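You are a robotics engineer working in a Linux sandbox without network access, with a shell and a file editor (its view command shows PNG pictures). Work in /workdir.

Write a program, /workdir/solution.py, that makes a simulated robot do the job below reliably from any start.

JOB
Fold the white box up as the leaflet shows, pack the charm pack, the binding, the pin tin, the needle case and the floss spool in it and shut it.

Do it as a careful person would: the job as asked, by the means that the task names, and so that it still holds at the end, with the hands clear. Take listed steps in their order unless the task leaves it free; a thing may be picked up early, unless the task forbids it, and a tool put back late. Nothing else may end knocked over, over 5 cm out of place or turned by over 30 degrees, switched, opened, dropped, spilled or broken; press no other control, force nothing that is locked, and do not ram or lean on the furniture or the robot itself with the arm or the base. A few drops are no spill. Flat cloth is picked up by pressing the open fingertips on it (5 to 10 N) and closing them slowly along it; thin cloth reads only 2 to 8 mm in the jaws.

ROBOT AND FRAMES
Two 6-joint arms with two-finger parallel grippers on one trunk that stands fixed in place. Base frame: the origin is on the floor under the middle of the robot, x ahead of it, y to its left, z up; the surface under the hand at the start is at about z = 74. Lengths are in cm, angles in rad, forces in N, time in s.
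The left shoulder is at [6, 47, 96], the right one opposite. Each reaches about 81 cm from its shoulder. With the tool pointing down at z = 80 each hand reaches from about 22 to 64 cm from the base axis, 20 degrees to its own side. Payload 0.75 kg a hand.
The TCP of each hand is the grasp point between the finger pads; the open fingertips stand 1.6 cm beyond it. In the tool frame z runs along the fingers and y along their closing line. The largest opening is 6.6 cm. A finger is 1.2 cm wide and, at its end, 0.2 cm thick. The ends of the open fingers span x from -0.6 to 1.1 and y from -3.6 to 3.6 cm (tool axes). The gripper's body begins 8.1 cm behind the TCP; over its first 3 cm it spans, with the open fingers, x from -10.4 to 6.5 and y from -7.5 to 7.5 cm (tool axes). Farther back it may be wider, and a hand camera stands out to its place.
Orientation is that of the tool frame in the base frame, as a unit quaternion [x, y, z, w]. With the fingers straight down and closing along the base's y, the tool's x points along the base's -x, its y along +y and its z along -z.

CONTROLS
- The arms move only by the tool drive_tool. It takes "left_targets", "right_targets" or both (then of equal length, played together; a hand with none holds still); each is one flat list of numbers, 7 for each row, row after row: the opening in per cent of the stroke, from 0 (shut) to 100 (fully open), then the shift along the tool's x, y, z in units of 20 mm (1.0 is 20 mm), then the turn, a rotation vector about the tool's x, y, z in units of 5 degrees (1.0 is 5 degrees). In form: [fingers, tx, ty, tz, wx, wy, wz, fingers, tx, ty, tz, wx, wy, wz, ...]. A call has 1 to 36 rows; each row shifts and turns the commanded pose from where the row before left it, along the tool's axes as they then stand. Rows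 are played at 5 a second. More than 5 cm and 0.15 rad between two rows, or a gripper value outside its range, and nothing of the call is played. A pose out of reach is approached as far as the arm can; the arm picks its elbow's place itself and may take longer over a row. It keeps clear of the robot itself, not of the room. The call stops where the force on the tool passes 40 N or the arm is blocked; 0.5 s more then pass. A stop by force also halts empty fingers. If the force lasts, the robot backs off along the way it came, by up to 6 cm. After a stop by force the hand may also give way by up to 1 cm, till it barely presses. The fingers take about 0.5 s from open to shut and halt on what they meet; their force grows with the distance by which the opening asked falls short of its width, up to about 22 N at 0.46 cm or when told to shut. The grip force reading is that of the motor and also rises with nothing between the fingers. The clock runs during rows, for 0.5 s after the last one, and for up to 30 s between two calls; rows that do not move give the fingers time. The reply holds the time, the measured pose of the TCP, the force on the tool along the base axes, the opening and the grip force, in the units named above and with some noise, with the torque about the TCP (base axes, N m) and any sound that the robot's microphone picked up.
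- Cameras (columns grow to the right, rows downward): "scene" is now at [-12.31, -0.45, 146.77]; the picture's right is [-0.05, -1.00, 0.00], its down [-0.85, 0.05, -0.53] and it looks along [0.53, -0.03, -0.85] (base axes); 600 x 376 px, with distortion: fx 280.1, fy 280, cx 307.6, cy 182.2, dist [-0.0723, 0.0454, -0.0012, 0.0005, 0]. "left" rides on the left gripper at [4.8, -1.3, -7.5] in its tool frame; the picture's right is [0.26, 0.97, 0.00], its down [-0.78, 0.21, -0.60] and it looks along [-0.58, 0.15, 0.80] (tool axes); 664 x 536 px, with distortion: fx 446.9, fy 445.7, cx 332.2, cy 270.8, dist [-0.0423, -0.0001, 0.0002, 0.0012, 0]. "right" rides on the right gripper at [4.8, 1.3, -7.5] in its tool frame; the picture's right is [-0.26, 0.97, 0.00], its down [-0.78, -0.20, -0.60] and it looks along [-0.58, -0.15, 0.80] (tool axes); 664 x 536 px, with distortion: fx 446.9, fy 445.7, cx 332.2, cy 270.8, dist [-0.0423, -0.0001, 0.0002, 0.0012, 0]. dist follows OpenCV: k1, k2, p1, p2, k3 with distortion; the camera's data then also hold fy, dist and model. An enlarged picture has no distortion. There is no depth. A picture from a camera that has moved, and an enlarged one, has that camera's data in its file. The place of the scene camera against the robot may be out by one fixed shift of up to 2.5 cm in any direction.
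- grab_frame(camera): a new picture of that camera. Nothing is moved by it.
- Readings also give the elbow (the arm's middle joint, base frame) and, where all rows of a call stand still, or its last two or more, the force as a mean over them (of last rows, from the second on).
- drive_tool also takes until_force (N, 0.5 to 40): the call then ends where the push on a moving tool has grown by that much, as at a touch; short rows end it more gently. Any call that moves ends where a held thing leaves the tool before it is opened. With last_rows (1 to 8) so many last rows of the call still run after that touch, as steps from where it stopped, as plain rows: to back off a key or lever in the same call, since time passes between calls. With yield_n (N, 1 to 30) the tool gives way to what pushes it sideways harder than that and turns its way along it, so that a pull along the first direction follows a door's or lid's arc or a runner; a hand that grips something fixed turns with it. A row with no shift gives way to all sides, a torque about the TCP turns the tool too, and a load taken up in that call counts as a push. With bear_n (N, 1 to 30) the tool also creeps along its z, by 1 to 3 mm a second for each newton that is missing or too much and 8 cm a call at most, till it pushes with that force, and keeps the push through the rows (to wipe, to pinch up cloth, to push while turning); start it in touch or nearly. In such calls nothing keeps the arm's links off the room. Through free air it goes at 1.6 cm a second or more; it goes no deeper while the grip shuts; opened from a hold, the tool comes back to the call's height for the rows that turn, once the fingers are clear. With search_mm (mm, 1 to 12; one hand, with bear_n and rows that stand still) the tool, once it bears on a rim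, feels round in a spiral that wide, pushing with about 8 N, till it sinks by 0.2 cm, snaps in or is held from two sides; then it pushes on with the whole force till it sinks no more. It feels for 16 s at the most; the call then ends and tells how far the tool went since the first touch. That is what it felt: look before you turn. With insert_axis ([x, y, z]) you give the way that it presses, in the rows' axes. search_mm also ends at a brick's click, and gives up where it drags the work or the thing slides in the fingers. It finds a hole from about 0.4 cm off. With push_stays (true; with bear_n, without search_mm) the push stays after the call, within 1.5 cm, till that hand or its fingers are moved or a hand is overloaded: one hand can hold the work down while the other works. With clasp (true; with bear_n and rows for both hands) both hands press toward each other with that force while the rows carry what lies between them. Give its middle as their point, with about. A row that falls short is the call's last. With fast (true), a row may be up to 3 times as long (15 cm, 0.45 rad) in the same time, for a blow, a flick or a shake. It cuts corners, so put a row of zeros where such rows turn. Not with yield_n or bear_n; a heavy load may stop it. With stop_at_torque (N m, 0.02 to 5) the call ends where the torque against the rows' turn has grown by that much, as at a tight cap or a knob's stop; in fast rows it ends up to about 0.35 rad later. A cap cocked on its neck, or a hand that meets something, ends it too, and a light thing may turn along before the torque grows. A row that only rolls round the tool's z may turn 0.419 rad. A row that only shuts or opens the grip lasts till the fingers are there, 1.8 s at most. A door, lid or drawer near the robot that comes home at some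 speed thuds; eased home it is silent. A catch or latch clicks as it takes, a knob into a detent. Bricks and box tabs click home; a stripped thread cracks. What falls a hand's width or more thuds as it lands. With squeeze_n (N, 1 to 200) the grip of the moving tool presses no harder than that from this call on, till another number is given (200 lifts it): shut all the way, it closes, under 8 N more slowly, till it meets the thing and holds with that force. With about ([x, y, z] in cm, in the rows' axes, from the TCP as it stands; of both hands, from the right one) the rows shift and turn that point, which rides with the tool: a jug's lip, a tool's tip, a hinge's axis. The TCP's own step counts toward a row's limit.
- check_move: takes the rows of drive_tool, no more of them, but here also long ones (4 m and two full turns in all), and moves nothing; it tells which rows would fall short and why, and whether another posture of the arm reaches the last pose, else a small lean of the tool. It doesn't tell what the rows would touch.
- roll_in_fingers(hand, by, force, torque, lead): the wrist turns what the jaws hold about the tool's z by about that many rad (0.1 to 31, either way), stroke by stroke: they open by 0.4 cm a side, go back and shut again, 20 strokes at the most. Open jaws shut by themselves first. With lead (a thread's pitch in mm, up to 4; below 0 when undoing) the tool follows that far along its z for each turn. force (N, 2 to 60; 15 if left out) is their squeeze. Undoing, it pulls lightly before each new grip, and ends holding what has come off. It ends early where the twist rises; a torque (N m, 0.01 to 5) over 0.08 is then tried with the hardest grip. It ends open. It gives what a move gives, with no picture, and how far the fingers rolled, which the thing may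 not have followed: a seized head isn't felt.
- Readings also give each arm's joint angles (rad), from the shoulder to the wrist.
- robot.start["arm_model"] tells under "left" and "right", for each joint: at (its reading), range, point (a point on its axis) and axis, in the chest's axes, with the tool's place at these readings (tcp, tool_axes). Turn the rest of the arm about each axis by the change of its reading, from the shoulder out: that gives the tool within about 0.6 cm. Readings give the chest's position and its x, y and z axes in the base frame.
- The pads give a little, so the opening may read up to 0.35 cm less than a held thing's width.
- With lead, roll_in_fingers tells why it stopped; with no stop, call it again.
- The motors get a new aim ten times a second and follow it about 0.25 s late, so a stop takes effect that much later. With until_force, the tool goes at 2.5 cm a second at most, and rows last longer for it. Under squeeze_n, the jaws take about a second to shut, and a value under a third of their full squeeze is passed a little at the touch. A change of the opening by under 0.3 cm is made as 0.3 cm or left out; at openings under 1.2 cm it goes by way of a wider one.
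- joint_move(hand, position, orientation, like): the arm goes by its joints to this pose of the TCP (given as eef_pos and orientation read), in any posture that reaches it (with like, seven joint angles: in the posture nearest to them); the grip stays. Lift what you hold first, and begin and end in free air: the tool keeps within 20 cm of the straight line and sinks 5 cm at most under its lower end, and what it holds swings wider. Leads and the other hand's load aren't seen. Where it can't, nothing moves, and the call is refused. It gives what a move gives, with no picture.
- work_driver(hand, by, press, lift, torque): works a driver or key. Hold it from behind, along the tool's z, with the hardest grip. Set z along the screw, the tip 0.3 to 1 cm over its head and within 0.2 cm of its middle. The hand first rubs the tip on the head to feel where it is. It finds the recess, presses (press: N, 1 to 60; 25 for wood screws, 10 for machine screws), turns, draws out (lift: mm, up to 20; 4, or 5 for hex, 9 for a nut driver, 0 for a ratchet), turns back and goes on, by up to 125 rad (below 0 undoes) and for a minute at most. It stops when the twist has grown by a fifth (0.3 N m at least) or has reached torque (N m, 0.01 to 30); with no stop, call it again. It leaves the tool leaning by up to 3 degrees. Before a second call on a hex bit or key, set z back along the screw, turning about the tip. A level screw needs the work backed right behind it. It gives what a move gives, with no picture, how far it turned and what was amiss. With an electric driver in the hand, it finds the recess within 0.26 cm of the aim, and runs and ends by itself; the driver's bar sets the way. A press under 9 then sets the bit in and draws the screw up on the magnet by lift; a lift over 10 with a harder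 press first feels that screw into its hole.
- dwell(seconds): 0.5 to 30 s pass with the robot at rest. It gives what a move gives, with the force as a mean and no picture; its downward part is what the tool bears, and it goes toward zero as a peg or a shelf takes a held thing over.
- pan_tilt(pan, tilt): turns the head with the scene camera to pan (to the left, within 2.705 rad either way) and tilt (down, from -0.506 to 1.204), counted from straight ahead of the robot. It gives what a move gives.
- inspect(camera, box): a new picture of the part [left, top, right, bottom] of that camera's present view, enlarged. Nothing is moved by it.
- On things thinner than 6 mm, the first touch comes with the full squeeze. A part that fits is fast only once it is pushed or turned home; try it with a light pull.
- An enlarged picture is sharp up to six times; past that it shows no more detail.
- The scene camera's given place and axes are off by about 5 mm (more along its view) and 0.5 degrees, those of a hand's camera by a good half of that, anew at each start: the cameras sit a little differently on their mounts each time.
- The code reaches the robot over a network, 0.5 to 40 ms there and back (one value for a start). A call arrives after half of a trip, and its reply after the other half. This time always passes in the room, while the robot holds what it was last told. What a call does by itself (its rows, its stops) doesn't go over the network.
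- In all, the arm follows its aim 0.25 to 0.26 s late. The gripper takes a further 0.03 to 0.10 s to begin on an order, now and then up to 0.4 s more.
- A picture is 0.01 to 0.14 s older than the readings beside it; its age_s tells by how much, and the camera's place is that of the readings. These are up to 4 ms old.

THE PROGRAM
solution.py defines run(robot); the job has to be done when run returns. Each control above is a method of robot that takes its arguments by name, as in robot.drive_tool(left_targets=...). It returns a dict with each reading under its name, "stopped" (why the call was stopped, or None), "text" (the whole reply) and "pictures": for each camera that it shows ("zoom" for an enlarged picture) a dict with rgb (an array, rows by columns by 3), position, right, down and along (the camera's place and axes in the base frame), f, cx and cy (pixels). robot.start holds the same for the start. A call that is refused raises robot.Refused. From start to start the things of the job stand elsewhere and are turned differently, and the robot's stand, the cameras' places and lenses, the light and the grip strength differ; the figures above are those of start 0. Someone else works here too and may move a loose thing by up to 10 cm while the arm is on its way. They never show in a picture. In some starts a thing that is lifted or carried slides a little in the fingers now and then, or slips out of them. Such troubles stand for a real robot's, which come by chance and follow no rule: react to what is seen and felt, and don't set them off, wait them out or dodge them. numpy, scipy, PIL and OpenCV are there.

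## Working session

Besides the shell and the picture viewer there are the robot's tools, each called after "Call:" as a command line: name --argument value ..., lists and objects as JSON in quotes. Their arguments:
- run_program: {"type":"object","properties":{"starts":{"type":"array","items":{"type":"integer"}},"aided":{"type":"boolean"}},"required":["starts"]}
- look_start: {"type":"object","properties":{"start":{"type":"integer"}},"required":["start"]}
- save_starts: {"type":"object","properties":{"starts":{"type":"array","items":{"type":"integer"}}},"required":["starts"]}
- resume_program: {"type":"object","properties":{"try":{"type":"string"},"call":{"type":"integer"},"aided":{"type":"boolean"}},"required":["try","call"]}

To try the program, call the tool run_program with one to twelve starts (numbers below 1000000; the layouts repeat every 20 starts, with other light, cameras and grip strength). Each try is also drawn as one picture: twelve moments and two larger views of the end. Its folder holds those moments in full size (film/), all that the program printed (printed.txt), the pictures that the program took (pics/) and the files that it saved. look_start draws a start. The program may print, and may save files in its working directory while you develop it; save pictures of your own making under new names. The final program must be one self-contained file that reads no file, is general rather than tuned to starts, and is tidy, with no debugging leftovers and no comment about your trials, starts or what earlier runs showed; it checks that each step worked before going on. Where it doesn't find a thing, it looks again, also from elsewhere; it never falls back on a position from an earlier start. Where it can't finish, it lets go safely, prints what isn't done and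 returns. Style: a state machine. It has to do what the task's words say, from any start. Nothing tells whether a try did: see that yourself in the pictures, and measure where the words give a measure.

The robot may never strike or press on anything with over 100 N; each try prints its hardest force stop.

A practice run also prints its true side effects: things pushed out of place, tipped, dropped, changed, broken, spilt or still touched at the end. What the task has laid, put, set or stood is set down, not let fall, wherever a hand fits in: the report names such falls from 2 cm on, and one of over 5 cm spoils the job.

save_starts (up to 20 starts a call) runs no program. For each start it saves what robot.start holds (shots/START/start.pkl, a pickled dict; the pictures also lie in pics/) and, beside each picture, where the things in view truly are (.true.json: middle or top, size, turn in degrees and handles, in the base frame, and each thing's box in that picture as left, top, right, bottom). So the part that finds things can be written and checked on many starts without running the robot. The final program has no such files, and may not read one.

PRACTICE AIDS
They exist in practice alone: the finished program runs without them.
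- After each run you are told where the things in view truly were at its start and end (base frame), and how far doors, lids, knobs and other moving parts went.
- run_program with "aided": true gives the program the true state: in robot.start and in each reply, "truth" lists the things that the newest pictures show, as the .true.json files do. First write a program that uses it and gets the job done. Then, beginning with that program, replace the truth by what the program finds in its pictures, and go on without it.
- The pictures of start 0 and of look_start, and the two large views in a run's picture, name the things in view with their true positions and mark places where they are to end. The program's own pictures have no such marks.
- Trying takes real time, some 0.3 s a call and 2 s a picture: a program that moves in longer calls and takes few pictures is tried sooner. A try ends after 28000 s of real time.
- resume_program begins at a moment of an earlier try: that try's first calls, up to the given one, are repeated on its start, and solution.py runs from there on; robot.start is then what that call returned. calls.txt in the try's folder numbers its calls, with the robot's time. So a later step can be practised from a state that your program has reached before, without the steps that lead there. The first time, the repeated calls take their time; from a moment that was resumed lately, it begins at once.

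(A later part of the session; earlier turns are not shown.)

```bash
cd /workdir; cat src/a_base.py src/b_sight.py
```

```text
"""Folds the white mailer box, packs the quilting kit into it and shuts the lid.

Lengths are in cm, forces in N and angles in degrees (joint angles in rad). Moves are planned in the
box frame: its origin lies on the table under the middle of the floor panel, U points to the right
side wall, V to the lid. Hand poses are those of the point between the fingertips.
"""
from collections import namedtuple

import cv2
import numpy as np
from scipy.ndimage import map_coordinates
from scipy.optimize import least_squares
from scipy.spatial.transform import Rotation

TABLE = 74.0
U, V, UP = np.eye(3)


class Trouble(Exception):
    """A step could not be done."""


def cosd(angle):
    return np.cos(np.radians(angle))


def sind(angle):
    return np.sin(np.radians(angle))


def vec(*parts):
    return np.array(parts, float)


def unit(a):
    return a / np.maximum(np.linalg.norm(a, axis=-1, keepdims=True), 1e-9)


def spin(rotvec):
    """Rotation matrix of a rotation vector in rad."""
    return cv2.Rodrigues(np.asarray(rotvec, float))[0]


def turn(axis, angle):
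    return spin(np.radians(angle) * axis)


def rotvec(matrix):
    return Rotation.from_matrix(matrix).as_rotvec()


def steps(first, last, size):
    """Values after 'first' up to 'last', at most 'size' apart."""
    return np.linspace(first, last, int(np.ceil(abs(last - first) / size - 1e-9) or 1) + 1)[1:]


# ---------------------------------------------------------------- the box

HALF_CARD = 0.15
Panel = namedtuple('Panel', 'parent hinge out corners cut')


def blank():
    """The panels of the flat blank. 'cut' tells which sides of the outline are cut and not creased."""
    def both_halves(half):
        return half + [(-u, v) for u, v in reversed(half)]

    table = {
        'floor': (None, 0, V, both_halves([(9.15, -9.66), (9.15, 9.66)]), '0000'),
        'front': ('floor', 9.66, -V, both_halves([(9.25, -14.45), (9.25, -9.66)]), '1010'),
        'top': ('front', 14.45, -V, both_halves([(8.9, -15.12), (8.9, -14.45)]), '1010'),
        'inner': ('top', 15.12, -V, both_halves([(8.55, -19.6), (8.86, -15.12)]), '1011'),
        'back': ('floor', 9.66, V, both_halves([(9.15, 9.66), (9.15, 14.46)]), '1010'),
        'lid': ('back', 14.46, V, both_halves([(8.58, 14.46), (8.58, 32.6)]), '0000'),
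        'tuck': ('lid', 32.6, V, both_halves([(8.15, 32.6), (7.0, 36.5)]), '1110'),
    }
    for side, s in (('left', -1), ('right', 1)):
        for name, parent, hinge, out, corners, cut in (
                ('side', 'floor', 9.15, s * U, [(9.15, -9.3), (13.95, -9.3), (13.95, 9.3), (9.15, 9.3)], '0100'),
                ('front ear', side + ' side', 9.3, -V,
                 [(9.45, -9.3), (9.45, -15.2), (12.7, -15.2), (13.75, -13.2), (13.75, -9.3)], '11110'),
                ('back ear', side + ' side', 9.3, V,
                 [(9.45, 9.3), (13.75, 9.3), (13.75, 12.85), (12.7, 14.78), (9.45, 14.78)], '01111'),
                ('wing', 'lid', 8.58, s * U,
                 [(8.58, 15.05), (10.1, 15.7), (11.1, 16.9), (12.65, 19.4), (12.65, 30.35), (8.58, 31.97)], '111110')):
            table[f'{side} {name}'] = (parent, hinge, out, [(s * u, v) for u, v in corners], cut)
    for s in (-1, 1):
        table[f'tab {s}'] = ('inner', 19.6, -V, [(s * u, v) for u, v in (
            (3.2, -19.6), (3.35, -19.88), (6.55, -19.88), (6.7, -19.6))], '1110')
    return {name: Panel(parent, hinge * out + HALF_CARD * UP, out, np.array(corners, float), cut)
            for name, (parent, hinge, out, corners, cut) in table.items()}


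PANELS = blank()
CREASES = [name for name, panel in PANELS.items() if panel.parent and not name.startswith('tab')]


def outlines():
    """Points along all panel outlines, and the half planes that bound each panel."""
    points, bounds = [], np.zeros((len(PANELS), 6, 3))
    for k, panel in enumerate(PANELS.values()):
        for i, (a, b) in enumerate(zip(panel.corners, np.roll(panel.corners, -1, 0))):
            length, along = np.linalg.norm(b - a), unit(b - a)
            out = vec(along[1], -along[0])
            out *= np.sign(out @ (a - panel.corners.mean(0)))
            bounds[k, i] = *out, -out @ a
            if length > 1:
                points += [(*(a + along * s), HALF_CARD, *out, 0, k, panel.cut[i] == '1')
                           for s in np.linspace(0.3, length - 0.3, int(length / 0.5))]
    points = np.array(points)
    return points[:, :3], points[:, 3:6], points[:, 6].astype(int), points[:, 7] > 0, bounds


RIM, RIM_OUT, RIM_PANEL, RIM_CUT, BOUNDS = outlines()


class Box:
    """The place of the box on the table (x, y, yaw) and the angles of its creases."""

    def __init__(self, place, angles=()):
        self.place = np.array(place, float)
        self.angle = {**dict.fromkeys(CREASES, 0.0), **dict(angles)}

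    @property
    def origin(self):
        return vec(*self.place[:2], TABLE)

    @property
    def axes(self):
        return turn(UP, self.place[2])

    def outside(self, p):
        return self.origin + np.asarray(p, float) @ self.axes.T

    def inside(self, p):
        return (p - self.origin) @ self.axes

    def frames(self):
        """Turn and shift that take each panel from the flat blank to the base frame."""
        done = {None: (self.axes, self.origin)}
        for name, panel in PANELS.items():
            R, t = done[panel.parent]
            fold = turn(vec(panel.out[1], -panel.out[0], 0), self.angle.get(name, 0.0))
            done[name] = R @ fold, t + R @ (panel.hinge - fold @ panel.hinge)
        return (np.array([done[name][i] for name in PANELS]) for i in (0, 1))

    def rim(self):
        R, t = self.frames()
        return np.einsum('nij,nj->ni', R[RIM_PANEL], RIM) + t[RIM_PANEL]

    def rim_seen(self, eye):
        """The rim points that show as an edge from 'eye': index, shift to that edge, and a vector that
        points outward across it and is as long as the edge looks."""
        R, t = self.frames()
        points = self.rim()
        out, face = np.einsum('nij,nj->ni', R[RIM_PANEL], RIM_OUT), R[RIM_PANEL, :, 2]
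        sight, along = unit(points - eye), np.cross(out, face)
        face = -face * np.sign((face * sight).sum(1))[:, None]
        across = unit(np.cross(sight, along))
        across *= np.sign((across * out).sum(1))[:, None]
        shift = HALF_CARD * np.where(RIM_CUT[:, None], face, across)
        start = np.einsum('kj,kji->ki', eye - t, R)[:, None]

        def first_hit(targets):
            ray = (targets - eye) @ R
            reach = (HALF_CARD - start[..., 2]) / (ray[..., 2] + 1e-9)
            hit = start[..., :2] + reach[..., None] * ray[..., :2]
            within = (hit @ BOUNDS[..., :2].transpose(0, 2, 1) + BOUNDS[:, None, :, 2]).max(2) <= 0
            within[RIM_PANEL, np.arange(len(RIM))] = False
            return np.where(within & (reach > 0), reach, np.inf).min(0)

        clear = first_hit(points + shift) > 1 - 0.45 / np.linalg.norm(points - eye, axis=1)
        against_table = np.isinf(first_hit(points + shift + 0.25 * across))
        cut_shows = RIM_CUT & ((out * sight).sum(1) < -0.3)
        index = np.flatnonzero(clear & (against_table | cut_shows))
        return index, shift[index], (across * np.linalg.norm(np.cross(sight, along), axis=1)[:, None])[index]


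# ---------------------------------------------------------------- seeing

class View:
    """A picture, its camera, and the steps from white card to something darker in it."""
    DIRECTIONS = 12

    def __init__(self, picture):
        self.rgb = picture['rgb']
        self.eye = np.array(picture['position'], float)
        self.axes = Rotation.from_matrix(np.array([picture[k] for k in ('right', 'down', 'along')]).T).as_matrix()
        self.focal = vec(picture['f'], picture.get('fy', picture['f']))
        self.centre = vec(picture['cx'], picture['cy'])
        self.distortion = picture.get('dist', np.zeros(5))
        self.size = np.array(self.rgb.shape[1::-1])
        blue = cv2.GaussianBlur(self.rgb[..., 2].astype(np.float32), (0, 0), 0.8)
        level = np.percentile(blue, 95)
        dark = cv2.morphologyEx((blue < 0.4 * level).astype(np.uint8), cv2.MORPH_OPEN, np.ones((9, 9)))
        self.hidden = cv2.dilate(dark, np.ones((7, 7))) > 0
        white = np.maximum(cv2.dilate(blue, np.ones((5, 5))), 0.6 * level)
        self.fall = [-cv2.Sobel(blue, cv2.CV_32F, *order) / 8 / white * ~self.hidden for order in ((1, 0), (0, 1))]
        self.maps = {}

    def project(self, points, camera=None):
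        eye, axes = camera or (self.eye, self.axes)
        local = (points - eye) @ axes
        depth = np.maximum(local[..., 2], 0.5 * np.hypot(local[..., 0], local[..., 1]))
        x, y = local[..., 0] / depth, local[..., 1] / depth
        k1, k2, p1, p2, k3 = self.distortion
        r2 = x * x + y * y
        k = 1 + r2 * (k1 + r2 * (k2 + r2 * k3))
        return self.centre + self.focal * np.stack(
            [x * k + 2 * p1 * x * y + p2 * (r2 + 2 * x * x), y * k + p1 * (r2 + 2 * y * y) + 2 * p2 * x * y], -1)

    def edge_normals(self, points, across):
        """Directions in the picture that cross the edges at these points outward."""
        pixels = self.project(points)
        along = unit(self.project(points + 0.05 * unit(np.cross(across, points - self.eye))) - pixels)
        normals = along[:, ::-1] * [1, -1]
        return normals * np.sign(((self.project(points + 0.05 * across) - pixels) * normals).sum(1))[:, None]

    def shows(self, pixels):
        index = np.clip(np.rint(pixels), 0, self.size - 1).astype(int)
        return ((pixels > 3) & (pixels < self.size - 4)).all(-1) & ~self.hidden[index[..., 1], index[..., 0]]

    @staticmethod
    def strength(along, aside):
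        return np.clip((along - 0.02) / 0.035, 0, 1) * (np.abs(aside) < 0.6 * along)

    def support(self, pixels, normals, slack):
        """How well an edge with these normals shows within 'slack' of these pixels, from 0 to 1."""
        if slack not in self.maps:
            gx, gy = self.fall
            size = 2 * slack + 1
            self.maps[slack] = np.array([
                cv2.blur(cv2.dilate(self.strength(gx * cosd(a) + gy * sind(a), gx * sind(a) - gy * cosd(a))
                                    .astype(np.float32), np.ones((size, size))), (size, size))
                for a in np.arange(self.DIRECTIONS) * 360 / self.DIRECTIONS])
        index = np.clip(np.rint(pixels), 0, self.size - 1).astype(int)
        way = np.rint(np.arctan2(normals[..., 1], normals[..., 0]) / (2 * np.pi) * self.DIRECTIONS).astype(int)
        return np.where(self.shows(pixels), self.maps[slack][way % self.DIRECTIONS, index[..., 1], index[..., 0]], 0.2)

    def nearest(self, pixels, normals, radius):
        """The edges nearest to these pixels along their normals, and where one was found."""
        offsets = np.arange(-radius - 1, radius + 1.1, 0.5)
        line = pixels[:, None] + offsets[:, None] * normals[:, None]
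        gx, gy = (map_coordinates(g, [line[..., 1], line[..., 0]], order=1) for g in self.fall)
        along = gx * normals[:, :1] + gy * normals[:, 1:]
        score = self.strength(along, gx * normals[:, 1:] - gy * normals[:, :1])[:, 2:-2]
        before, here, after = along[:, :-4], along[:, 2:-2], along[:, 4:]
        peak = (here >= along[:, 1:-3]) & (here >= along[:, 3:-1])
        best = (score * peak * (1 - 0.6 * np.abs(offsets[2:-2]) / radius)).argmax(1)
        at = np.arange(len(best)), best
        bend = np.minimum(before[at] - 2 * here[at] + after[at], -1e-6)
        offset = offsets[2:-2][best] + np.clip(0.5 * (before[at] - after[at]) / bend, -0.5, 0.5)
        return pixels + offset[:, None] * normals, (score * peak)[at] * self.shows(pixels) > 0.3


def edges_of(box, view):
    """Index, shift, place and picture normal of the rim points that should show in this view."""
    index, shift, across = box.rim_seen(view.eye)
    points = box.rim()[index] + shift
    return index, shift, points, view.edge_normals(points, across)


def agreement(box, view, radius=2):
    """The share of the expected edges that the picture shows, and their number."""
    _, _, points, normals = edges_of(box, view)
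    pixels = view.project(points)
    found = view.nearest(pixels, normals, radius)[1].sum()
    return found / max(view.shows(pixels).sum(), 30), found


def search_place(box, view, reach, swing, step):
    """The box at the place within 'reach' and 'swing' where its edges suit the picture best."""
    _, _, points, normals = edges_of(box, view)
    keep = np.linalg.norm(view.project(points) - view.size / 2, axis=1) < view.size[0]
    points, normals = (a[keep][::1 + keep.sum() // 250] for a in (points, normals))
    if not len(points):
        return box
    middle = points.mean(0)
    slack = int(np.ceil(0.7 * step * view.focal[0] / np.median(np.linalg.norm(points - view.eye, axis=1))))
    turn_step = np.degrees(step / np.sqrt(((points - middle) ** 2).sum(1).mean()))
    grid = steps(-reach - step, reach, step)
    shifts = np.array([(x, y, 0) for x in grid for y in grid])
    best = -1, box
    for yaw in steps(-swing - turn_step, swing, turn_step):
        R = turn(UP, yaw)
        pixels = view.project((middle + (points - middle) @ R.T) + shifts[:, None])
        score = view.support(pixels, normals @ R[:2, :2], slack).mean(1)
        if score.max() > best[0]:
            origin = middle + R @ (box.origin - middle) + shifts[score.argmax()]
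            best = score.max(), Box((*origin[:2], box.place[2] + yaw), box.angle)
    return best[1]


def search_angle(box, view, crease, low, high):
    """The box with that crease at the angle within the limits that suits the picture best."""
    def score(angle):
        trial = Box(box.place, {**box.angle, crease: angle})
        index, shift, across = trial.rim_seen(view.eye)
        points = trial.rim()[index] + shift
        support = view.support(view.project(points), view.edge_normals(points, across), 1)
        return (support - 0.35) @ np.linalg.norm(across, axis=1)

    return Box(box.place, {**box.angle, crease: max(steps(low - 2.5, high, 2.5), key=score)})


def fit_edges(view, model, spread, radii):
    """Gauss-Newton fit to the picture's edges. model(x) gives a function from x to pixels, and their normals."""
    x = np.zeros(len(spread))
    for radius in radii:
        place, normals = model(x)
        pixels = place(x)
        found, good = view.nearest(pixels, normals, radius)
        slope = np.array([((place(x + 0.01 * d) - pixels) * normals).sum(1) / 0.01 for d in np.diag(spread)]).T
        miss, now, change = ((pixels - found) * normals).sum(1), x / spread, np.zeros(len(x))
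        for _ in range(4):
            weight = good / (1 + ((miss + slope @ change) / (0.4 * radius)) ** 2) ** 2 / (0.5 * radius) ** 2
            change = -np.linalg.solve(slope.T @ (slope * weight[:, None]) + np.eye(len(x)),
                                      slope.T @ (weight * miss) + now)
        x = x + change * spread
    return x


def fit_box(box, view, doubt):
    """Refines place and crease angles; 'doubt' holds the spread of the angles that may have changed."""
    def varied(x):
        return Box(box.place + x[:3], {**box.angle, **{c: box.angle[c] + d for c, d in zip(doubt, x[3:])}})

    def model(x):
        index, shift, _, normals = edges_of(varied(x), view)
        return lambda y: view.project(varied(y).rim()[index] + shift), normals

    return varied(fit_edges(view, model, vec(1, 1, 3, *doubt.values()), (6, 4, 3, 2)))


def track(box, view, windows, doubt):
    """Fits a box that lies about right; the creases in 'windows' may be anywhere between their limits."""
    for _ in range(2 if windows else 0):
        box = fit_box(box, view, dict.fromkeys(windows, 30))
        for crease, limits in windows.items():
            box = search_angle(box, view, crease, *limits)
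    return fit_box(box, view, doubt)


def displaced(camera, x):
    return camera[0] + x[:3], spin(x[3:]) @ camera[1]


def fit_camera(box, view, spread, radii):
    """Moves the view's camera to where the box's edges suit its picture."""
    start = view.eye, view.axes

    def model(x):
        view.eye, view.axes = displaced(start, x)
        _, _, points, normals = edges_of(box, view)
        return lambda y: view.project(points, displaced(start, y)), normals

    view.eye, view.axes = displaced(start, fit_edges(view, model, np.repeat(spread, 3), radii))


def align_camera(box, view):
    """Like fit_camera, for a camera that may be centimetres and degrees from where it is thought to be."""
    seen = search_place(box, view, 5.0, 8, 0.6)
    view.eye, view.axes = box.outside(seen.inside(view.eye)), box.axes @ seen.axes.T @ view.axes
    fit_camera(box, view, (1.5, 0.06), (24, 16, 10, 6, 4, 3))
```

```bash
cd /workdir; cat src/c_arm.py src/d_rig.py
```

```text
# ---------------------------------------------------------------- the arms

JOINTS = [0, 1, 3, 4, 5, 6]
STIFFNESS = vec(4300, 26500, 22700, 1000, 3700, 1040)  # of the joints, in N cm per rad
PLAY = np.radians([0.25, 0.55, 0.46, 0.2, 0.13, 0.32])  # by which friction keeps them behind their command
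OPEN = 6.6
TIP = 1.6

# A pose to go to, the opening of the fingers, and the (force, point) pairs with which the hand is to push there.
Aim = namedtuple('Aim', 'p R width pushes', defaults=(None, ()))


def grip_axes(closing, pointing):
    """Tool axes with the fingers closing along one direction and pointing about along the other."""
    y = unit(closing)
    z = unit(pointing - (pointing @ y) * y)
    return np.array([np.cross(y, z), y, z]).T


def upright(yaw, lean=0, toward=0):
    """Tool axes with the camera looking to the bearing 'yaw' and the fingers leaning to the bearing 'toward'."""
    return turn(vec(sind(toward), -cosd(toward), 0), lean) @ turn(UP, yaw) @ np.diag([-1, 1, -1])


class Arm:
    """Kinematics from the joints to the point between the fingertips."""

    def __init__(self, model, chest):
        self.home, points, axes, self.limits = (np.array(model[k], float)[JOINTS]
                                                for k in ('at', 'point', 'axis', 'range'))
        self.points, self.axes = points + chest, unit(axes)
        self.limits[5] = -9, 9
        self.tool = Rotation.from_matrix(np.transpose(model['tool_axes'])).as_matrix()
        self.tip = np.add(model['tcp'], chest) + TIP * self.tool[:, 2]

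    def forward(self, q):
        """Place, axes and Jacobian of the tool."""
        R, t, points, axes = np.eye(3), np.zeros(3), [], []
        for point, axis, angle in zip(self.points, self.axes, q - self.home):
            points.append(R @ point + t)
            axes.append(R @ axis)
            R = R @ spin(angle * axis)
            t = points[-1] - R @ point
        tip = R @ self.tip + t
        return tip, R @ self.tool, np.vstack([np.cross(axes, tip - points).T, np.transpose(axes)])

    def solve(self, p, R, q):
        """Joint angles near q for that pose, and by how much they miss it."""
        weight = np.repeat([1, 20], 3)
        for _ in range(60):
            p_now, R_now, jacobian = self.forward(q)
            miss = np.r_[p - p_now, rotvec(R @ R_now.T)] * weight
            if np.linalg.norm(miss) < 1e-3:
                break
            jacobian = jacobian * weight[:, None]
            change = np.linalg.solve(jacobian.T @ jacobian + 0.5 * np.eye(6), jacobian.T @ miss)
            q = np.clip(q + change / max(1, np.abs(change).max() / 0.3), *self.limits.T)
        return q, np.linalg.norm(miss)

    def shifted(self, p, R, q, change):
        """The pose p, R after the joints have changed from q by that much."""
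        (p0, R0, _), (p1, R1, _) = self.forward(q), self.forward(q + change)
        return p + p1 - p0, R1 @ R0.T @ R


class Hand:
    """Moves one hand in the box frame, allowing for the offsets, the give and the friction of its joints."""

    def __init__(self, rig, name):
        self.rig, self.name = rig, name
        self.arm = Arm(rig.last['arm_model'][name], np.array(rig.last['chest position']))
        self.offsets, self.mount, self.lag = np.zeros((3, 6))
        self.opening = min(self.width, OPEN)
        self.take_stock()

    def read(self, key):
        return np.array(self.rig.last[f'{self.name}_{key}'], float)

    @property
    def q(self):
        return self.read('joint angles')[JOINTS]

    @property
    def width(self):
        return float(self.read('gripper_width'))

    @property
    def force(self):
        return self.read('contact_force') @ self.rig.box.axes

    def pose_read(self):
        R = Rotation.from_quat(self.read('orientation')).as_matrix()
        return self.read('eef_pos') + TIP * R[:, 2], R

    def pose_in_base(self):
        return self.arm.shifted(*self.pose_read(), self.q, self.offsets)

    def pose(self):
        p, R = self.pose_in_base()
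        return self.rig.box.inside(p), self.rig.box.axes.T @ R

    def fingertip(self, toward):
        """The tip of the finger that stands on that side."""
        p, R = self.pose()
        return p + np.sign(R[:, 1] @ toward) * R[:, 1] * self.width / 2

    def take_stock(self):
        """Plans on from where the hand has got to."""
        self.command = self.arm.shifted(*self.pose_read(), self.q, PLAY * self.lag)
        self.goal = *self.pose_in_base(), np.zeros(6)
        self.joints = self.arm.solve(*self.goal[:2], self.q + self.offsets)[0]

    def in_base(self, aim):
        box = self.rig.box
        wrench = sum((np.r_[box.axes @ f, box.axes @ np.cross(at - aim.p, f)] for f, at in aim.pushes), np.zeros(6))
        return box.outside(aim.p), box.axes @ aim.R, wrench

    def between(self, start, end, step):
        """Poses and wrenches from one goal to the next, turning the way round that the wrist allows."""
        (p0, R0, f0), (p1, R1, f1) = start, end
        swing = np.cross(R0[:, 2], R1[:, 2])
        swing = unit(swing) * np.arctan2(np.linalg.norm(swing), R0[:, 2] @ R1[:, 2])
        twist = rotvec((spin(swing) @ R0).T @ R1)[2]

        def at(t):
            return p0 + (p1 - p0) * t, spin(swing * t) @ R0 @ spin(twist * t * UP), f0 + (f1 - f0) * t

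        if abs(twist) > 0.3:
            q = self.joints
            for t in steps(0, 1, 0.17):
                q = self.arm.solve(*at(t)[:2], q)[0]
            twist -= 2 * np.pi * np.sign(twist) * (abs(q[5]) > np.pi)
        rows = max(np.linalg.norm(p1 - p0) / step, np.hypot(np.linalg.norm(swing), twist) / 0.11, 1)
        return [at(t) for t in steps(0, 1, 1 / rows)]

    def rows(self, way, step):
        rows = []
        for aim in way:
            if aim.width is not None:
                self.opening = np.clip(aim.width, 0, OPEN)
            goal = self.in_base(aim)
            for p, R, wrench in self.between(self.goal, goal, step):
                q = self.arm.solve(p, R, self.joints)[0]
                self.lag, self.joints = np.clip(self.lag + np.degrees(q - self.joints) / 0.12, -1, 1), q
                give = self.arm.forward(q)[2].T @ wrench / STIFFNESS
                (p0, R0), (p, R) = self.command, self.arm.shifted(p, R, q, PLAY * self.lag + give - self.offsets)
                shift, swing = p - p0 - TIP * (R - R0)[:, 2], rotvec(R0.T @ R)
                n = int(max(np.linalg.norm(shift) / 4.9, np.linalg.norm(swing) / 0.148)) + 1
                rows += [(self.opening / OPEN * 100, *(shift @ R0 @ spin(swing * i / n) / (2 * n)),
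                          *(np.degrees(swing) / (5 * n))) for i in range(n)]
                self.command = p, R
            self.goal = goal
        return rows

    def go(self, *way, step=2.5, **options):
        """Follows the aims; tells whether it got through without a stop."""
        rows = self.rows(way, step)
        for i in range(0, len(rows), 36):
            reply = self.rig.call('drive_tool', **{self.name + '_targets': np.ravel(rows[i:i + 36]).tolist()}, **options)
            if reply['stopped']:
                self.lag = np.zeros(6)
                self.take_stock()
                return False
        return True

    def fly(self, *way, **options):
        """Like go, for a way that ends in free air."""
        through = self.go(*way, step=3.2, **options)
        self.take_stock()
        return through

    def settle(self, *way, **options):
        """Like fly, and corrects what is left of the way."""
        through = self.fly(*way, **options)
        for _ in range(2):
            p, R = self.pose()
            if through and np.abs(np.r_[way[-1].p - p, 10 * rotvec(way[-1].R @ R.T)]).max() > 0.15:
                through = self.fly(way[-1])
        return through

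    def visit(self, x, y, height, R=None, width=None, **options):
        """Flies to a pose given in the base frame; upright as it is turned, if no axes are given."""
        if R is None:
            ahead = -self.pose_in_base()[1][:, 0]
            R = upright(np.degrees(np.arctan2(ahead[1], ahead[0])))
        box = self.rig.box
        return self.fly(Aim(box.inside(vec(x, y, TABLE + height)), box.axes.T @ R, width), **options)

    def roll_room(self, way):
        """How far the wrist's roll stays from its limits along that way, in rad."""
        q, rolls = self.q, []
        for aim in way:
            q = self.arm.solve(*self.in_base(aim)[:2], q)[0]
            rolls.append(q[5])
        rolls = np.unwrap(rolls)
        return np.pi - np.abs(rolls - 2 * np.pi * np.round((rolls.max() + rolls.min()) / (4 * np.pi))).max()

    def best_way_round(self, plan):
        """+1 or -1: the way round of the hand for which plan(way round) leaves the wrist more room."""
        return max((1, -1), key=lambda flip: self.roll_room(plan(flip)))

    def camera(self, sight, errors=None):
        """Where the hand's camera truly was at that sight, given joint offsets and mount errors."""
        offsets, mount = (self.offsets, self.mount) if errors is None else errors.reshape(2, 6)
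        q, (p, R), (eye, axes) = sight
        eye, axes = displaced(((eye - p) @ R, R.T @ axes), mount)
        p, R = self.arm.shifted(p, R, q, offsets)
        return p + R @ eye, R @ axes

    def look(self):
        """A view from the hand's camera, and the sight: the joint angles, tool pose and camera as read."""
        view = View(self.rig.call('grab_frame', camera=self.name)['pictures'][self.name])
        sight = self.q, self.pose_read(), (view.eye, view.axes)
        view.eye, view.axes = self.camera(sight)
        return view, sight


# ---------------------------------------------------------------- the robot and what it knows

LOOKOUT = {'left': (36, 32, 30), 'right': (33, -26, 28)}  # where a hand is out of the scene camera's way

# Poses from which the hands' cameras see the table in front of the left arm, in as unlike postures as they work in.
SIGHTS = {
    'left': [(33, 25, 19, upright(0)), (35, 20, 10, upright(60)), (42, 11, 10, upright(90, 25, -90)),
             (33, 16, 10, upright(0, 25, 0)), (45, 30, 14, upright(-90, 25, 90)), (43, 42, 11, upright(-90, 15, 0)),
             (51, 26, 10, upright(-140))],
    'right': [(30, -2, 19, upright(60)), (35, 3, 11, upright(90, 10, 60)), (40, 14, 10, upright(90, 45, 70)),
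              (30, 12, 10, upright(0, 40, 70)), (28, 2, 10, upright(40, 5, 70))]}


class Rig:
    """The robot with its hands and cameras, and the box as last seen."""

    def __init__(self, robot):
        self.robot, self.last = robot, robot.start
        self.box = Box((43, 21, 0))
        self.left, self.right = Hand(self, 'left'), Hand(self, 'right')
        self.scene, self.scene_error = None, np.zeros(6)
        self.worked = set()
        self.clicks = 0

    def call(self, control, **arguments):
        reply = getattr(self.robot, control)(**arguments)
        if 'left_eef_pos' in reply:
            self.last = reply
        self.clicks += reply['text'].count('click')
        return reply

    def wait(self, seconds):
        self.call('dwell', seconds=seconds)

    def park(self, hand):
        hand.visit(*LOOKOUT[hand.name])

    def find_blank(self, pan):
        """Turns the head to the table and searches it for the flat blank; tells whether it was found."""
        self.call('pan_tilt', pan=pan, tilt=0.97)
        self.scene = View(self.call('grab_frame', camera='scene')['pictures']['scene'])
        view = self.zoom(self.box.rim(), 13)
        self.box = fit_box(search_place(self.box, view, 13, 40, 1.2), view, {})
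        return self.align_scene()

    def align_scene(self):
        """Takes the scene camera's error from a view of the flat blank; tells whether the blank showed well."""
        view = self.zoom(self.box.rim(), 5)
        align_camera(self.box, view)
        fit_camera(self.box, view, (1, 0.01), (3, 2))
        if agreement(self.box, view)[0] < 0.7:
            return False
        self.scene_error = np.r_[view.eye - self.scene.eye, rotvec(view.axes @ self.scene.axes.T)]
        return True

    def zoom(self, points, margin):
        """An enlarged view of the scene camera that shows these points."""
        around = (points[:, None] + margin * np.array([U, -U, V, -V])).reshape(-1, 3)
        pixels = self.scene.project(around, displaced((self.scene.eye, self.scene.axes), self.scene_error))
        low, high, size = pixels.min(0), pixels.max(0), self.scene.size
        half = size / 2 * np.clip(((high - low) / size).max(), 1 / 6, 1)
        middle = np.clip((low + high) / 2, half, size - half)
        reply = self.call('inspect', camera='scene', box=np.r_[middle - half, middle + half].astype(int).tolist())
        view = View(reply['pictures']['zoom'])
        view.eye, view.axes = displaced((view.eye, view.axes), self.scene_error)
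        return view

    def look(self, windows=()):
        """Measures the box anew; 'windows' holds the limits of the angles of the creases that were worked on."""
        windows = dict(windows)
        self.worked |= set(windows)
        box = Box(self.box.place, {**self.box.angle, **{c: np.mean(w) for c, w in windows.items()}})
        doubt = {c: 8 if c in windows else 2 for c in sorted(self.worked)}
        for reach, swing, step in ((3, 9, 0.5), (13, 40, 1.2)):
            view = self.zoom(np.r_[box.rim(), self.box.rim()], reach + 0.5)
            seen = search_place(box, view, reach, swing, step)
            if step > 1:
                seen = fit_box(seen, view, dict.fromkeys(windows, 30))
                view = self.zoom(seen.rim(), 3.5)
            seen = track(seen, view, windows, doubt)
            if agreement(seen, view)[0] > 0.55:
                self.box = seen
                return
        raise Trouble('the box is not to be seen')

    def calibrate(self):
        """Finds the errors of the joints and cameras from sights of the flat blank; tells whether that worked."""
        before, sights = self.box.place, []
        for hand in (self.left, self.right):
            for pose in SIGHTS[hand.name]:
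                hand.visit(*pose)
                view, sight = hand.look()
                align_camera(self.box, view)
                share, count = agreement(self.box, view)
                if share > 0.6 and count > 50:
                    index, shift, points, normals = edges_of(self.box, view)
                    pixels, good = view.nearest(view.project(points), normals, 2)
                    sights.append((hand, sight, view, *(a[good] for a in (index, shift, pixels, normals))))
            self.park(hand)
        self.look()
        if np.abs((self.box.place - before) / [1, 1, 3]).max() > 0.5 or any(
                sum(sight[0] is hand for sight in sights) < 3 for hand in (self.left, self.right)):
            return False
        spread = np.r_[2, 2, 3, 2 * ([0.04] * 6 + [0.25] * 3 + [0.005] * 3)]

        def misses(x):
            rim, errors = Box(before + x[:3]).rim(), {self.left: x[3:15], self.right: x[15:]}
            return np.concatenate([x / spread] + [
                ((view.project(rim[index] + shift, hand.camera(sight, errors[hand])) - pixels) * normals).sum(1) / 10
                for hand, sight, view, index, shift, pixels, normals in sights])

        x = least_squares(misses, np.zeros(len(spread)), x_scale=spread, loss='soft_l1', max_nfev=15).x
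        self.box = Box(before + x[:3])
        for hand, errors in ((self.left, x[3:15]), (self.right, x[15:])):
            hand.offsets, hand.mount = errors.reshape(2, 6)
            hand.take_stock()
        return self.align_scene()
```

```bash
cd /workdir; cat src/e_fold.py src/g_job.py
```

```text
# ---------------------------------------------------------------- working the card

def press_on(hand, p, R, force, width):
    """Sets the fingertips on the card at p and presses it to the table."""
    hand.fly(Aim(p + 7.5 * UP, R, width), squeeze_n=200)
    hand.settle(Aim(p + 1.2 * UP, R))
    hand.go(Aim(p + 0.1 * UP, R), Aim(p + 0.1 * UP, R, None, [(-5 * UP, p)]), step=0.5)
    p, trim = hand.pose()[0], 0
    for _ in range(3):
        hand.go(Aim(p, R, None, [(-(force + trim) * UP, p)]))
        short = force + 2 - hand.force[2]
        if abs(short) < 3:
            break
        trim += 0.8 * short
    return p, force + trim


def lift_off(hand, height=7.5):
    p, R = hand.pose()
    hand.fly(Aim(p, R), Aim(p + 0.8 * UP, R), Aim(p * [1, 1, 0] + height * UP, R))


def slide(hand, place):
    """Pins the floor with both fingertips and slides the box, as it is turned, to that place."""
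    box, R = hand.rig.box, upright(-90)
    p, force = press_on(hand, vec(0, 0, 0), R, 10, OPEN)
    way = box.inside(Box(place).origin)
    hand.go(*[Aim(p + way * t, R, None, [(force * (0.3 * unit(way) - UP), p + way * t)]) for t in steps(0, 1, 0.1)])
    lift_off(hand)
    hand.rig.box = Box((*place[:2], box.place[2]), box.angle)


def take_hold(hand, p, R, width, back=7):
    """Comes in along the fingers and shuts them at p."""
    hand.fly(Aim(p - back * R[:, 2], R, width), squeeze_n=200)
    hand.settle(Aim(p, R))
    hand.go(Aim(p, R, width / 2), *[Aim(p, R, 0)] * 3)


def let_go(hand, width, back=7):
    p, R = hand.pose()
    hand.fly(Aim(p, R, width / 2), Aim(p, R, width), Aim(p, R), Aim(p - back * R[:, 2], R))


def carry(hand, side, place):
    """Takes the box by a side wall that stands and moves it over the table to that place."""
    box, out = hand.rig.box, PANELS[side].out
    take_hold(hand, out * (9.15 + 2.5 * cosd(box.angle[side])) + vec(0, -2, 2.2), upright(-90), 3.5)
    p, R = hand.pose()
    way, yaw = box.inside(Box(place).outside(p)) - p, place[2] - box.place[2]
    hand.go(*[Aim(p + way * t, turn(UP, yaw * t) @ R) for t in steps(0, 1, 0.1)])
    let_go(hand, 3.5)
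    hand.rig.box = Box(place, box.angle)


def hold_front(hand):
    """Takes the locked front wall and bears down on it."""
    R = upright(0, 10, 0)
    take_hold(hand, vec(-3, -9.3, 2.5), R, 3.5)
    p = hand.pose()[0]
    hand.go(Aim(p, R, 0, [(-10 * UP, p)]))


class Stroke:
    """Bends a flap up with one hand: one fingertip pins the card inside the crease, the other one takes the
    flap's edge, and the hand rolls about the first. A stroke from past the upright goes on to press the flap over."""
    PIN = 15

    def __init__(self, hand, crease, along):
        panel = PANELS[crease]
        self.hand, self.out, self.rest = hand, panel.out, hand.rig.box.angle[crease]
        self.hinge = panel.hinge * [1, 1, 0] + along
        self.span = (panel.corners @ panel.out[:2]).max() - panel.hinge @ panel.out
        self.flat = self.rest < 8
        self.lean, self.trim, self.tip, self.inside = -3 if self.flat else -1.5, 0, self.hinge, 0
        self.flip = hand.best_way_round(lambda flip: [
            Aim(self.hinge, grip_axes(flip * self.across(lean), self.across(lean - 90))) for lean in (-5, 20, 45)])

    def across(self, lean):
        return self.out * cosd(lean) + UP * sind(lean)

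    def aim(self, lean, width, opening=None, press=0, share=0, pull=0, height=0):
        """The pose with the inner fingertip in its place. 'share' of the pressure is for the outer one."""
        tip, across = self.tip + height * UP, self.across(lean)
        pushes = [(-(press + self.trim) * UP - pull * self.out, tip + share * width * self.out)] if press else ()
        return Aim(tip + across * width / 2, grip_axes(self.flip * across, self.across(lean - 90)),
                   width if opening is None else opening, pushes)

    def adjust(self, press, gain):
        short = press + 2 - self.hand.force[2]
        self.trim = np.clip(self.trim + gain * short, -8, 4)
        return abs(short)

    def set_down(self):
        hand, reach = self.hand, self.span * cosd(self.rest)
        inside = 1.0 if self.flat else min(self.span - (self.rest < 55) * 1.5, 5.8 - reach)
        self.tip, width = self.hinge - inside * self.out, min(OPEN, inside + reach + 0.7)
        hand.fly(self.aim(self.lean, width, height=7.5), squeeze_n=8 if self.rest < 30 else 14)
        hand.settle(self.aim(self.lean, width, height=1.2))
        hand.go(self.aim(self.lean, width, height=-0.3), self.aim(self.lean, width, press=6, height=-0.3), step=0.5)
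        self.tip = hand.fingertip(-self.out)
        for _ in range(3):
            hand.go(self.aim(self.lean, width, press=self.PIN, share=0.15))
            if self.adjust(self.PIN, 0.9) < 2.5:
                break
        self.inside = (self.hinge - self.tip) @ self.out
        nipped = self.inside + reach - 0.15
        hand.go(*[self.aim(self.lean, w, nipped - 0.5, self.PIN, 0.1) for w in (width - 0.3, nipped, nipped, nipped)])

    def roll_edge(self, top):
        hand, width = self.hand, self.hand.width
        way, slack = [], 0.5
        if self.flat:
            hand.go(*[self.aim(lean, width, width - 0.3, self.PIN + 3, 0.5) for lean in (-4.5, -5.5, -5.5)])
            width, self.lean, slack = hand.width, 0, 0.1
            way = [self.aim(lean, width, width - 0.8, self.PIN + 3, share)
                   for lean, share in ((-4, 0.3), (-2.5, 0.15), (-1, 0))]
        hand.go(*way, *[self.aim(lean, width - slack * lean / 45, width - 0.9, self.PIN, pull=1)
                        for lean in steps(self.lean, top, 5.5)], squeeze_n=10 if self.flat else 8)
        self.lean = top

    def squeeze(self, lean, least):
        """Rolls on to that lean while the fingers close; tells whether they did close."""
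        hand, width = self.hand, self.hand.width
        goal = min(width, max(least, width - 0.7))
        hand.go(*[self.aim(self.lean + (lean - self.lean) * t, width + (goal - width) * t, goal - 0.25, self.PIN, pull=1)
                  for t in steps(0, 1, 0.34)])
        self.lean = lean
        return hand.width < width - 0.2

    def roll_face(self, last):
        top = 42 if self.rest < 55 else 38
        normal = vec(sind(min(last, 138)), -cosd(min(last, 138)))
        least = max(0.9, (HALF_CARD - normal @ [-self.inside, HALF_CARD]) / (normal @ [cosd(top), sind(top)]) - 0.3)
        for lean in steps(0, top, 14):
            self.adjust(self.PIN + 3 * lean / top, 0.5)
            self.squeeze(lean, least)
        for _ in range(6):
            if self.hand.width < least + 0.25 or not self.squeeze(top, least):
                break

    def press_over(self, last):
        """Stands the hand up on the outer fingertip and presses the flap's back down to the angle 'last'."""
        hand, top = self.hand, self.lean
        width = max(hand.width, 2.4)
        start = self.tip + hand.width * self.across(top)
        radius = np.hypot(self.inside - hand.width * cosd(top), hand.width * sind(top))
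        first = 180 - np.degrees(np.arcsin(hand.width * sind(top) / radius))

        def aim(angle, lean, press):
            outer = start + radius * (self.across(angle) - self.across(first))
            pose = self.aim(lean, width)
            return pose._replace(p=outer - self.across(lean) * width / 2, pushes=[(-press * (UP + 0.05 * self.out), outer)])

        def bent():
            height = (hand.fingertip(self.out) - self.tip)[2]
            return 180 - np.degrees(np.arcsin(np.clip((height - 0.1) / radius, 0, 1)))

        if first > 115:
            angle = first + 3
            hand.go(*[aim(first + 3 * t, top + (10 - top) * t, self.PIN + 5 * t) for t in steps(0, 1, 0.2)], squeeze_n=200)
            for _ in range(9):
                if hand.force[2] < 30 and bent() < last:
                    angle += min(4, last - bent())
                elif hand.force[2] > 33 or bent() > last + 2:
                    angle -= 2
                if not hand.go(*[aim(angle, 10, 20)] * 7):
                    break
            hand.rig.note(f'bent {bent():.0f} first {first:.0f} radius {radius:.1f}')
            hand.go(*[aim(a, 10, 15) for a in steps(bent(), first, 6)],
                    *[aim(first - 6 * t, 10 + (top - 10) * t, 12) for t in steps(0, 1, 0.2)])
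            self.tip = np.r_[hand.fingertip(-self.out)[:2], self.tip[2]]

    def let_go(self):
        hand, width = self.hand, self.hand.width
        lean = max(self.lean - 6, min(self.lean, 20))
        hand.go(*[self.aim(self.lean + (lean - self.lean) * t, width + (OPEN - width) * t, press=10)
                  for t in steps(0, 1, 0.5 / max(OPEN - width, 0.5))], squeeze_n=200)
        hand.go(self.aim(3, OPEN, press=9), self.aim(3, OPEN))
        lift_off(hand)

    def run(self, last):
        self.set_down()
        if self.rest < 30:
            self.roll_edge(42)
        else:
            self.roll_face(last)
            if self.rest >= 55 and last > 135:
                self.press_over(last)
            elif self.rest >= 45:
                self.hand.rig.wait(10)
        self.let_go()


def fold_ear(hand, ear, last):
    """Takes an ear by its faces and swings it round to the angle 'last'."""
    box, side, end = hand.rig.box, PANELS[PANELS[ear].parent], PANELS[ear].out
    wall = min(box.angle[PANELS[ear].parent], 86)
    upward, outward = side.out * cosd(wall) + UP * sind(wall), side.out * sind(wall) - UP * cosd(wall)
    near_side = side.out[0] < 0

    def aim(angle, height):
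        along = end * cosd(angle) - outward * sind(angle)
        p = side.hinge + 9.3 * end + height * upward + 4.6 * along
        away = (p - box.inside(hand.arm.points[0])) * [1, 1, 0]
        lean = np.arcsin(np.clip((np.linalg.norm(away) - 52) / 21.6, 0, 0.7))
        R = grip_axes(np.cross(along, upward), np.tan(lean) * unit(away) - UP + 0.4 * near_side * along)
        return Aim(p, R @ turn(UP, 180) if (R[:, 0] @ along > 0) == near_side else R)

    first = aim(box.angle[ear], 3)
    hand.fly(Aim(vec(first.p[0], 0, 16), first.R, 3.6))
    take_hold(hand, first.p, first.R, 3.6, back=5.5)
    height = 3 + (hand.pose()[0] - first.p)[2]
    hand.go(*[aim(angle, height) for angle in steps(box.angle[ear], last, 5)])
    hand.rig.wait(6)
    hand.go(*[aim(angle, height) for angle in steps(last, 88, 5.5)])
    let_go(hand, 3, back=5.5)
    hand.fly(Aim(vec(first.p[0], 2, 16), hand.pose()[1]))


def ray(angle):
    """The direction in the V-UP plane at that angle from V."""
    return vec(0, cosd(angle), sind(angle))


def by_finger(tip, side, lean, width=OPEN, flip=1):
    """The pose that has the finger on the V side (+1) or on the other (-1) at 'tip'; leaning is toward -V."""
    return Aim(tip - side * ray(lean) * width / 2, grip_axes(flip * ray(lean), ray(lean - 90)), width)


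def on_inner_wall(front, roll, distance, off=HALF_CARD):
    """A point on the inner wall's outer face, given the front wall's angle and that of the two top creases."""
    return (PANELS['front'].hinge + 4.79 * ray(180 - front) + 0.67 * ray(180 - front - roll / 2)
            + distance * ray(180 - front - roll) + off * ray(270 - front - roll))


def raise_front_flap(hand):
    """Slips a finger under the lifted edge of the inner wall and brings the front wall up."""
    angle = hand.rig.box.angle
    edge = on_inner_wall(angle['front'], angle['top'] + angle['inner'], 4.48) * [1, 1, 0]
    hand.fly(by_finger(edge + vec(0, -1.2, 7), -1, 30), squeeze_n=200)
    hand.settle(by_finger(edge + vec(0, -1.2, 0.8), -1, 30))
    hand.go(*[by_finger(edge + vec(0, v, z), -1, 30) for v, z in ((-1.2, 0.05), (0.3, 0.05), (0.5, 0.4))], step=0.5)
    hand.go(*[by_finger(on_inner_wall(front, roll, 3.6), -1, max(30, front / 2.1)) for front, roll in (
        (3, 20), (8, 28), (15, 34), (25, 38), (35, 42), (45, 45), (55, 52), (65, 60), (72, 68), (78, 75))])
    hand.rig.wait(6)
    tip = hand.fingertip(-V)
    hand.fly(*[by_finger(tip + vec(0, v, z), -1, 30) for v, z in ((-2, 1), (-6, 2), (-14, 4))])


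def roll_inner_wall(hand):
    """Rolls the inner wall over the ears with one finger, the other backing the front wall, squeezes the two
    walls together and rocks them till the tabs click into their slots."""
    rig, across, distance = hand.rig, -4.9 * U, 4.1
    front0, roll0 = rig.box.angle['front'], rig.box.angle['top'] + rig.box.angle['inner']

    def aim(front, roll, width=OPEN, off=0, load=1):
        tip = across + on_inner_wall(front, roll, distance, HALF_CARD + off)
        tip = tip - 0.25 * np.clip((170 - front - roll) / 60, 0, 1) * V
        lean = np.interp(roll, [90, 165], [28, 0])
        pushes = [(load * 1.8 * (7.5 + 0.175 * roll) / distance * ray(90 - front - roll), tip)]
        if roll >= 90:
            width = min(OPEN, (tip[1] + 9.83 + np.interp(roll, [90, 120], [2, 0])) / cosd(lean))
            pushes.append((np.interp(roll, [90, 120, 150, 180], [4, 10, 15, 18]) * V,
                           across + on_inner_wall(front, 0, -0.7)))
        return by_finger(tip, 1, lean, width)._replace(width=width - np.interp(roll, [100, 180], [0, 0.4]), pushes=pushes)

    first = aim(front0, roll0, 3, 1.5, 0)
    hand.fly(first._replace(p=first.p + vec(0, -3, 3)), squeeze_n=200)
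    hand.settle(first)
    hand.go(*[aim(front0 + (65 - front0) * t, roll0 + max(50 - roll0, 0) * t, 3 + 3.6 * t, load=t)
              for t in steps(-0.14, 1, 0.15)])
    for low, high in ((50, 75), (75, 100), (100, 120), (120, 135), (135, 150), (150, 165), (165, 180)):
        hand.go(*[aim(np.interp(roll, [50, 90, 120, 140], [65, 75, 86, 90]), roll) for roll in steps(low, high, 5)])
    clicks = rig.clicks
    hand.go(*[aim(90, 180)._replace(width=0)] * 30)
    p, R = hand.pose()
    for lean in (0, -2, -4, -6, -8, -10, -12):
        if rig.clicks == clicks:
            hand.go(*[Aim(p, turn(U, lean) @ R)] * 8)
    hand.go(*[Aim(p, R)] * 2)
    let_go(hand, 3, back=8)
    return rig.clicks > clicks


# ---------------------------------------------------------------- the job

class Job:
    """The state machine. Each state does one thing, checks it, and returns the state that comes next."""

    def __init__(self, robot):
        self.rig = Rig(robot)
        self.left, self.right = self.rig.left, self.rig.right
        self.tries = {}
        self.overbend = {}

    @property
    def angle(self):
        return self.rig.box.angle

    def attempt(self, what, most):
        """Counts a try at something and gives up when there have been too many."""
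        self.tries[what] = self.tries.get(what, 0) + 1
        if self.tries[what] > most:
            raise Trouble(f'could not {what}')
        return self.tries[what]

    def inspect_box(self, windows=()):
        self.rig.park(self.left)
        self.rig.look(windows)

    def bring(self, place, slack):
        """Moves the box to a place where the hands reach what comes next, unless it lies near enough."""
        walls = [side for side in ('right side', 'left side') if self.angle[side] > 75]
        for _ in range(4):
            if np.abs((self.rig.box.place - place) * [1, 1, bool(walls) / 3]).max() < slack:
                return
            if walls:
                carry(self.left, walls[0], place)
            else:
                slide(self.left, place)
            self.inspect_box()
        raise Trouble('could not move the box')

    def find_blank(self):
        pan = 0.1 + 0.1 * self.attempt('find the blank', 4)
        for hand in (self.right, self.left):
            self.rig.park(hand)
        return self.fold_sides if self.rig.find_blank(pan) and self.rig.calibrate() else self.find_blank

    def crease(self, name, along, wanted, last):
        """Gives a flap one more stroke."""
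        self.attempt(f'fold the {name}', 12)
        before = self.angle[name]
        if before > wanted - 12:
            self.overbend[name] = self.overbend.get(name, 0) + 4
        Stroke(self.left, name, along).run(last + self.overbend.get(name, 0))
        windows = {name: (max(before - 6, 0), min(before + 45, 112))}
        if 'side' in name and before > 30:
            windows.update({name.replace('side', ear): (-55, 5) for ear in ('front ear', 'back ear')})
        self.inspect_box(windows)

    def fold_sides(self):
        for name, place, slack in (('left side', (44.5, 21, -3), 4), ('right side', (39.5, 21.5, -3), 3)):
            if self.angle[name] < 87:
                self.bring(place, slack)
                self.crease(name, 0 * V, 87, 150)
                return self.fold_sides
        return self.fold_front_ears

    def fold_ear(self, ear, wanted):
        last = 148 + 6 * (self.attempt(f'fold the {ear}', 4) - 1)
        fold_ear(self.left, ear, last)
        self.rig.park(self.left)

    def fold_front_ears(self):
        for ear, u in (('left front ear', 6), ('right front ear', -6)):
            if self.angle[ear] < 76:
                self.bring((36, 20.5, -3), 1.0)
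                press_on(self.right, vec(u, -13.6, 0), upright(90, 30, 90), 14, 0)
                self.fold_ear(ear, 76)
                lift_off(self.right)
                self.rig.park(self.right)
                self.rig.look({ear: (self.angle[ear] - 5, 105)})
                return self.fold_front_ears
        return self.raise_front

    def raise_front(self):
        if self.angle['front'] > 30:
            return self.lock_front
        self.bring((36, 20.5, -3), 1.0)
        if self.angle['top'] + self.angle['inner'] < 9:
            self.attempt('lift the edge of the inner wall', 6)
            Stroke(self.left, 'inner', 0 * U).run(0)
            self.inspect_box({'inner': (0, 40)})
        else:
            self.attempt('raise the front wall', 4)
            press_on(self.left, vec(0, 6, 0), upright(90, 15, -90), 12, OPEN)
            raise_front_flap(self.right)
            self.rig.park(self.right)
            lift_off(self.left)
            self.inspect_box({'front': (0, 70), 'inner': (5, 50)})
        return self.raise_front

    def lock_front(self):
        self.attempt('lock the front wall', 4)
        self.bring((33.7, 12, -4), 1.0)
        press_on(self.left, vec(0, 6, 0), upright(90, 15, -90), 16, OPEN)
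        locked = roll_inner_wall(self.right)
        self.rig.park(self.right)
        lift_off(self.left)
        if locked:
            self.angle.update(front=90, top=80, inner=100)
            self.inspect_box()
            return self.fold_back_ears
        self.angle.update(top=50)
        self.inspect_box({'front': (40, 92), 'inner': (10, 125)})
        return self.lock_front

    def fold_back_ears(self):
        for ear in ('left back ear', 'right back ear'):
            if self.angle[ear] < 76:
                self.bring((35, 13, -15), 1.5)
                hold_front(self.right)
                self.fold_ear(ear, 76)
                let_go(self.right, 3.5)
                self.rig.park(self.right)
                self.rig.look({ear: (self.angle[ear] - 5, 105)})
                return self.fold_back_ears
        return self.fold_lid_flaps

    def fold_lid_flaps(self):
        for name, along, place, wanted, last in (('tuck', 0 * U, (36, 13.5, -15), 55, 110),
                                                 ('left wing', 23.5 * V, (37, 13.5, -15), 82, 146),
                                                 ('right wing', 22.5 * V, (36.5, 13.5, 6), 82, 146)):
            if self.angle[name] < wanted:
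                self.bring(place, 2.3)
                self.crease(name, along, wanted, last)
                return self.fold_lid_flaps

    def run(self):
        state = self.find_blank
        while state:
            state = state()
```

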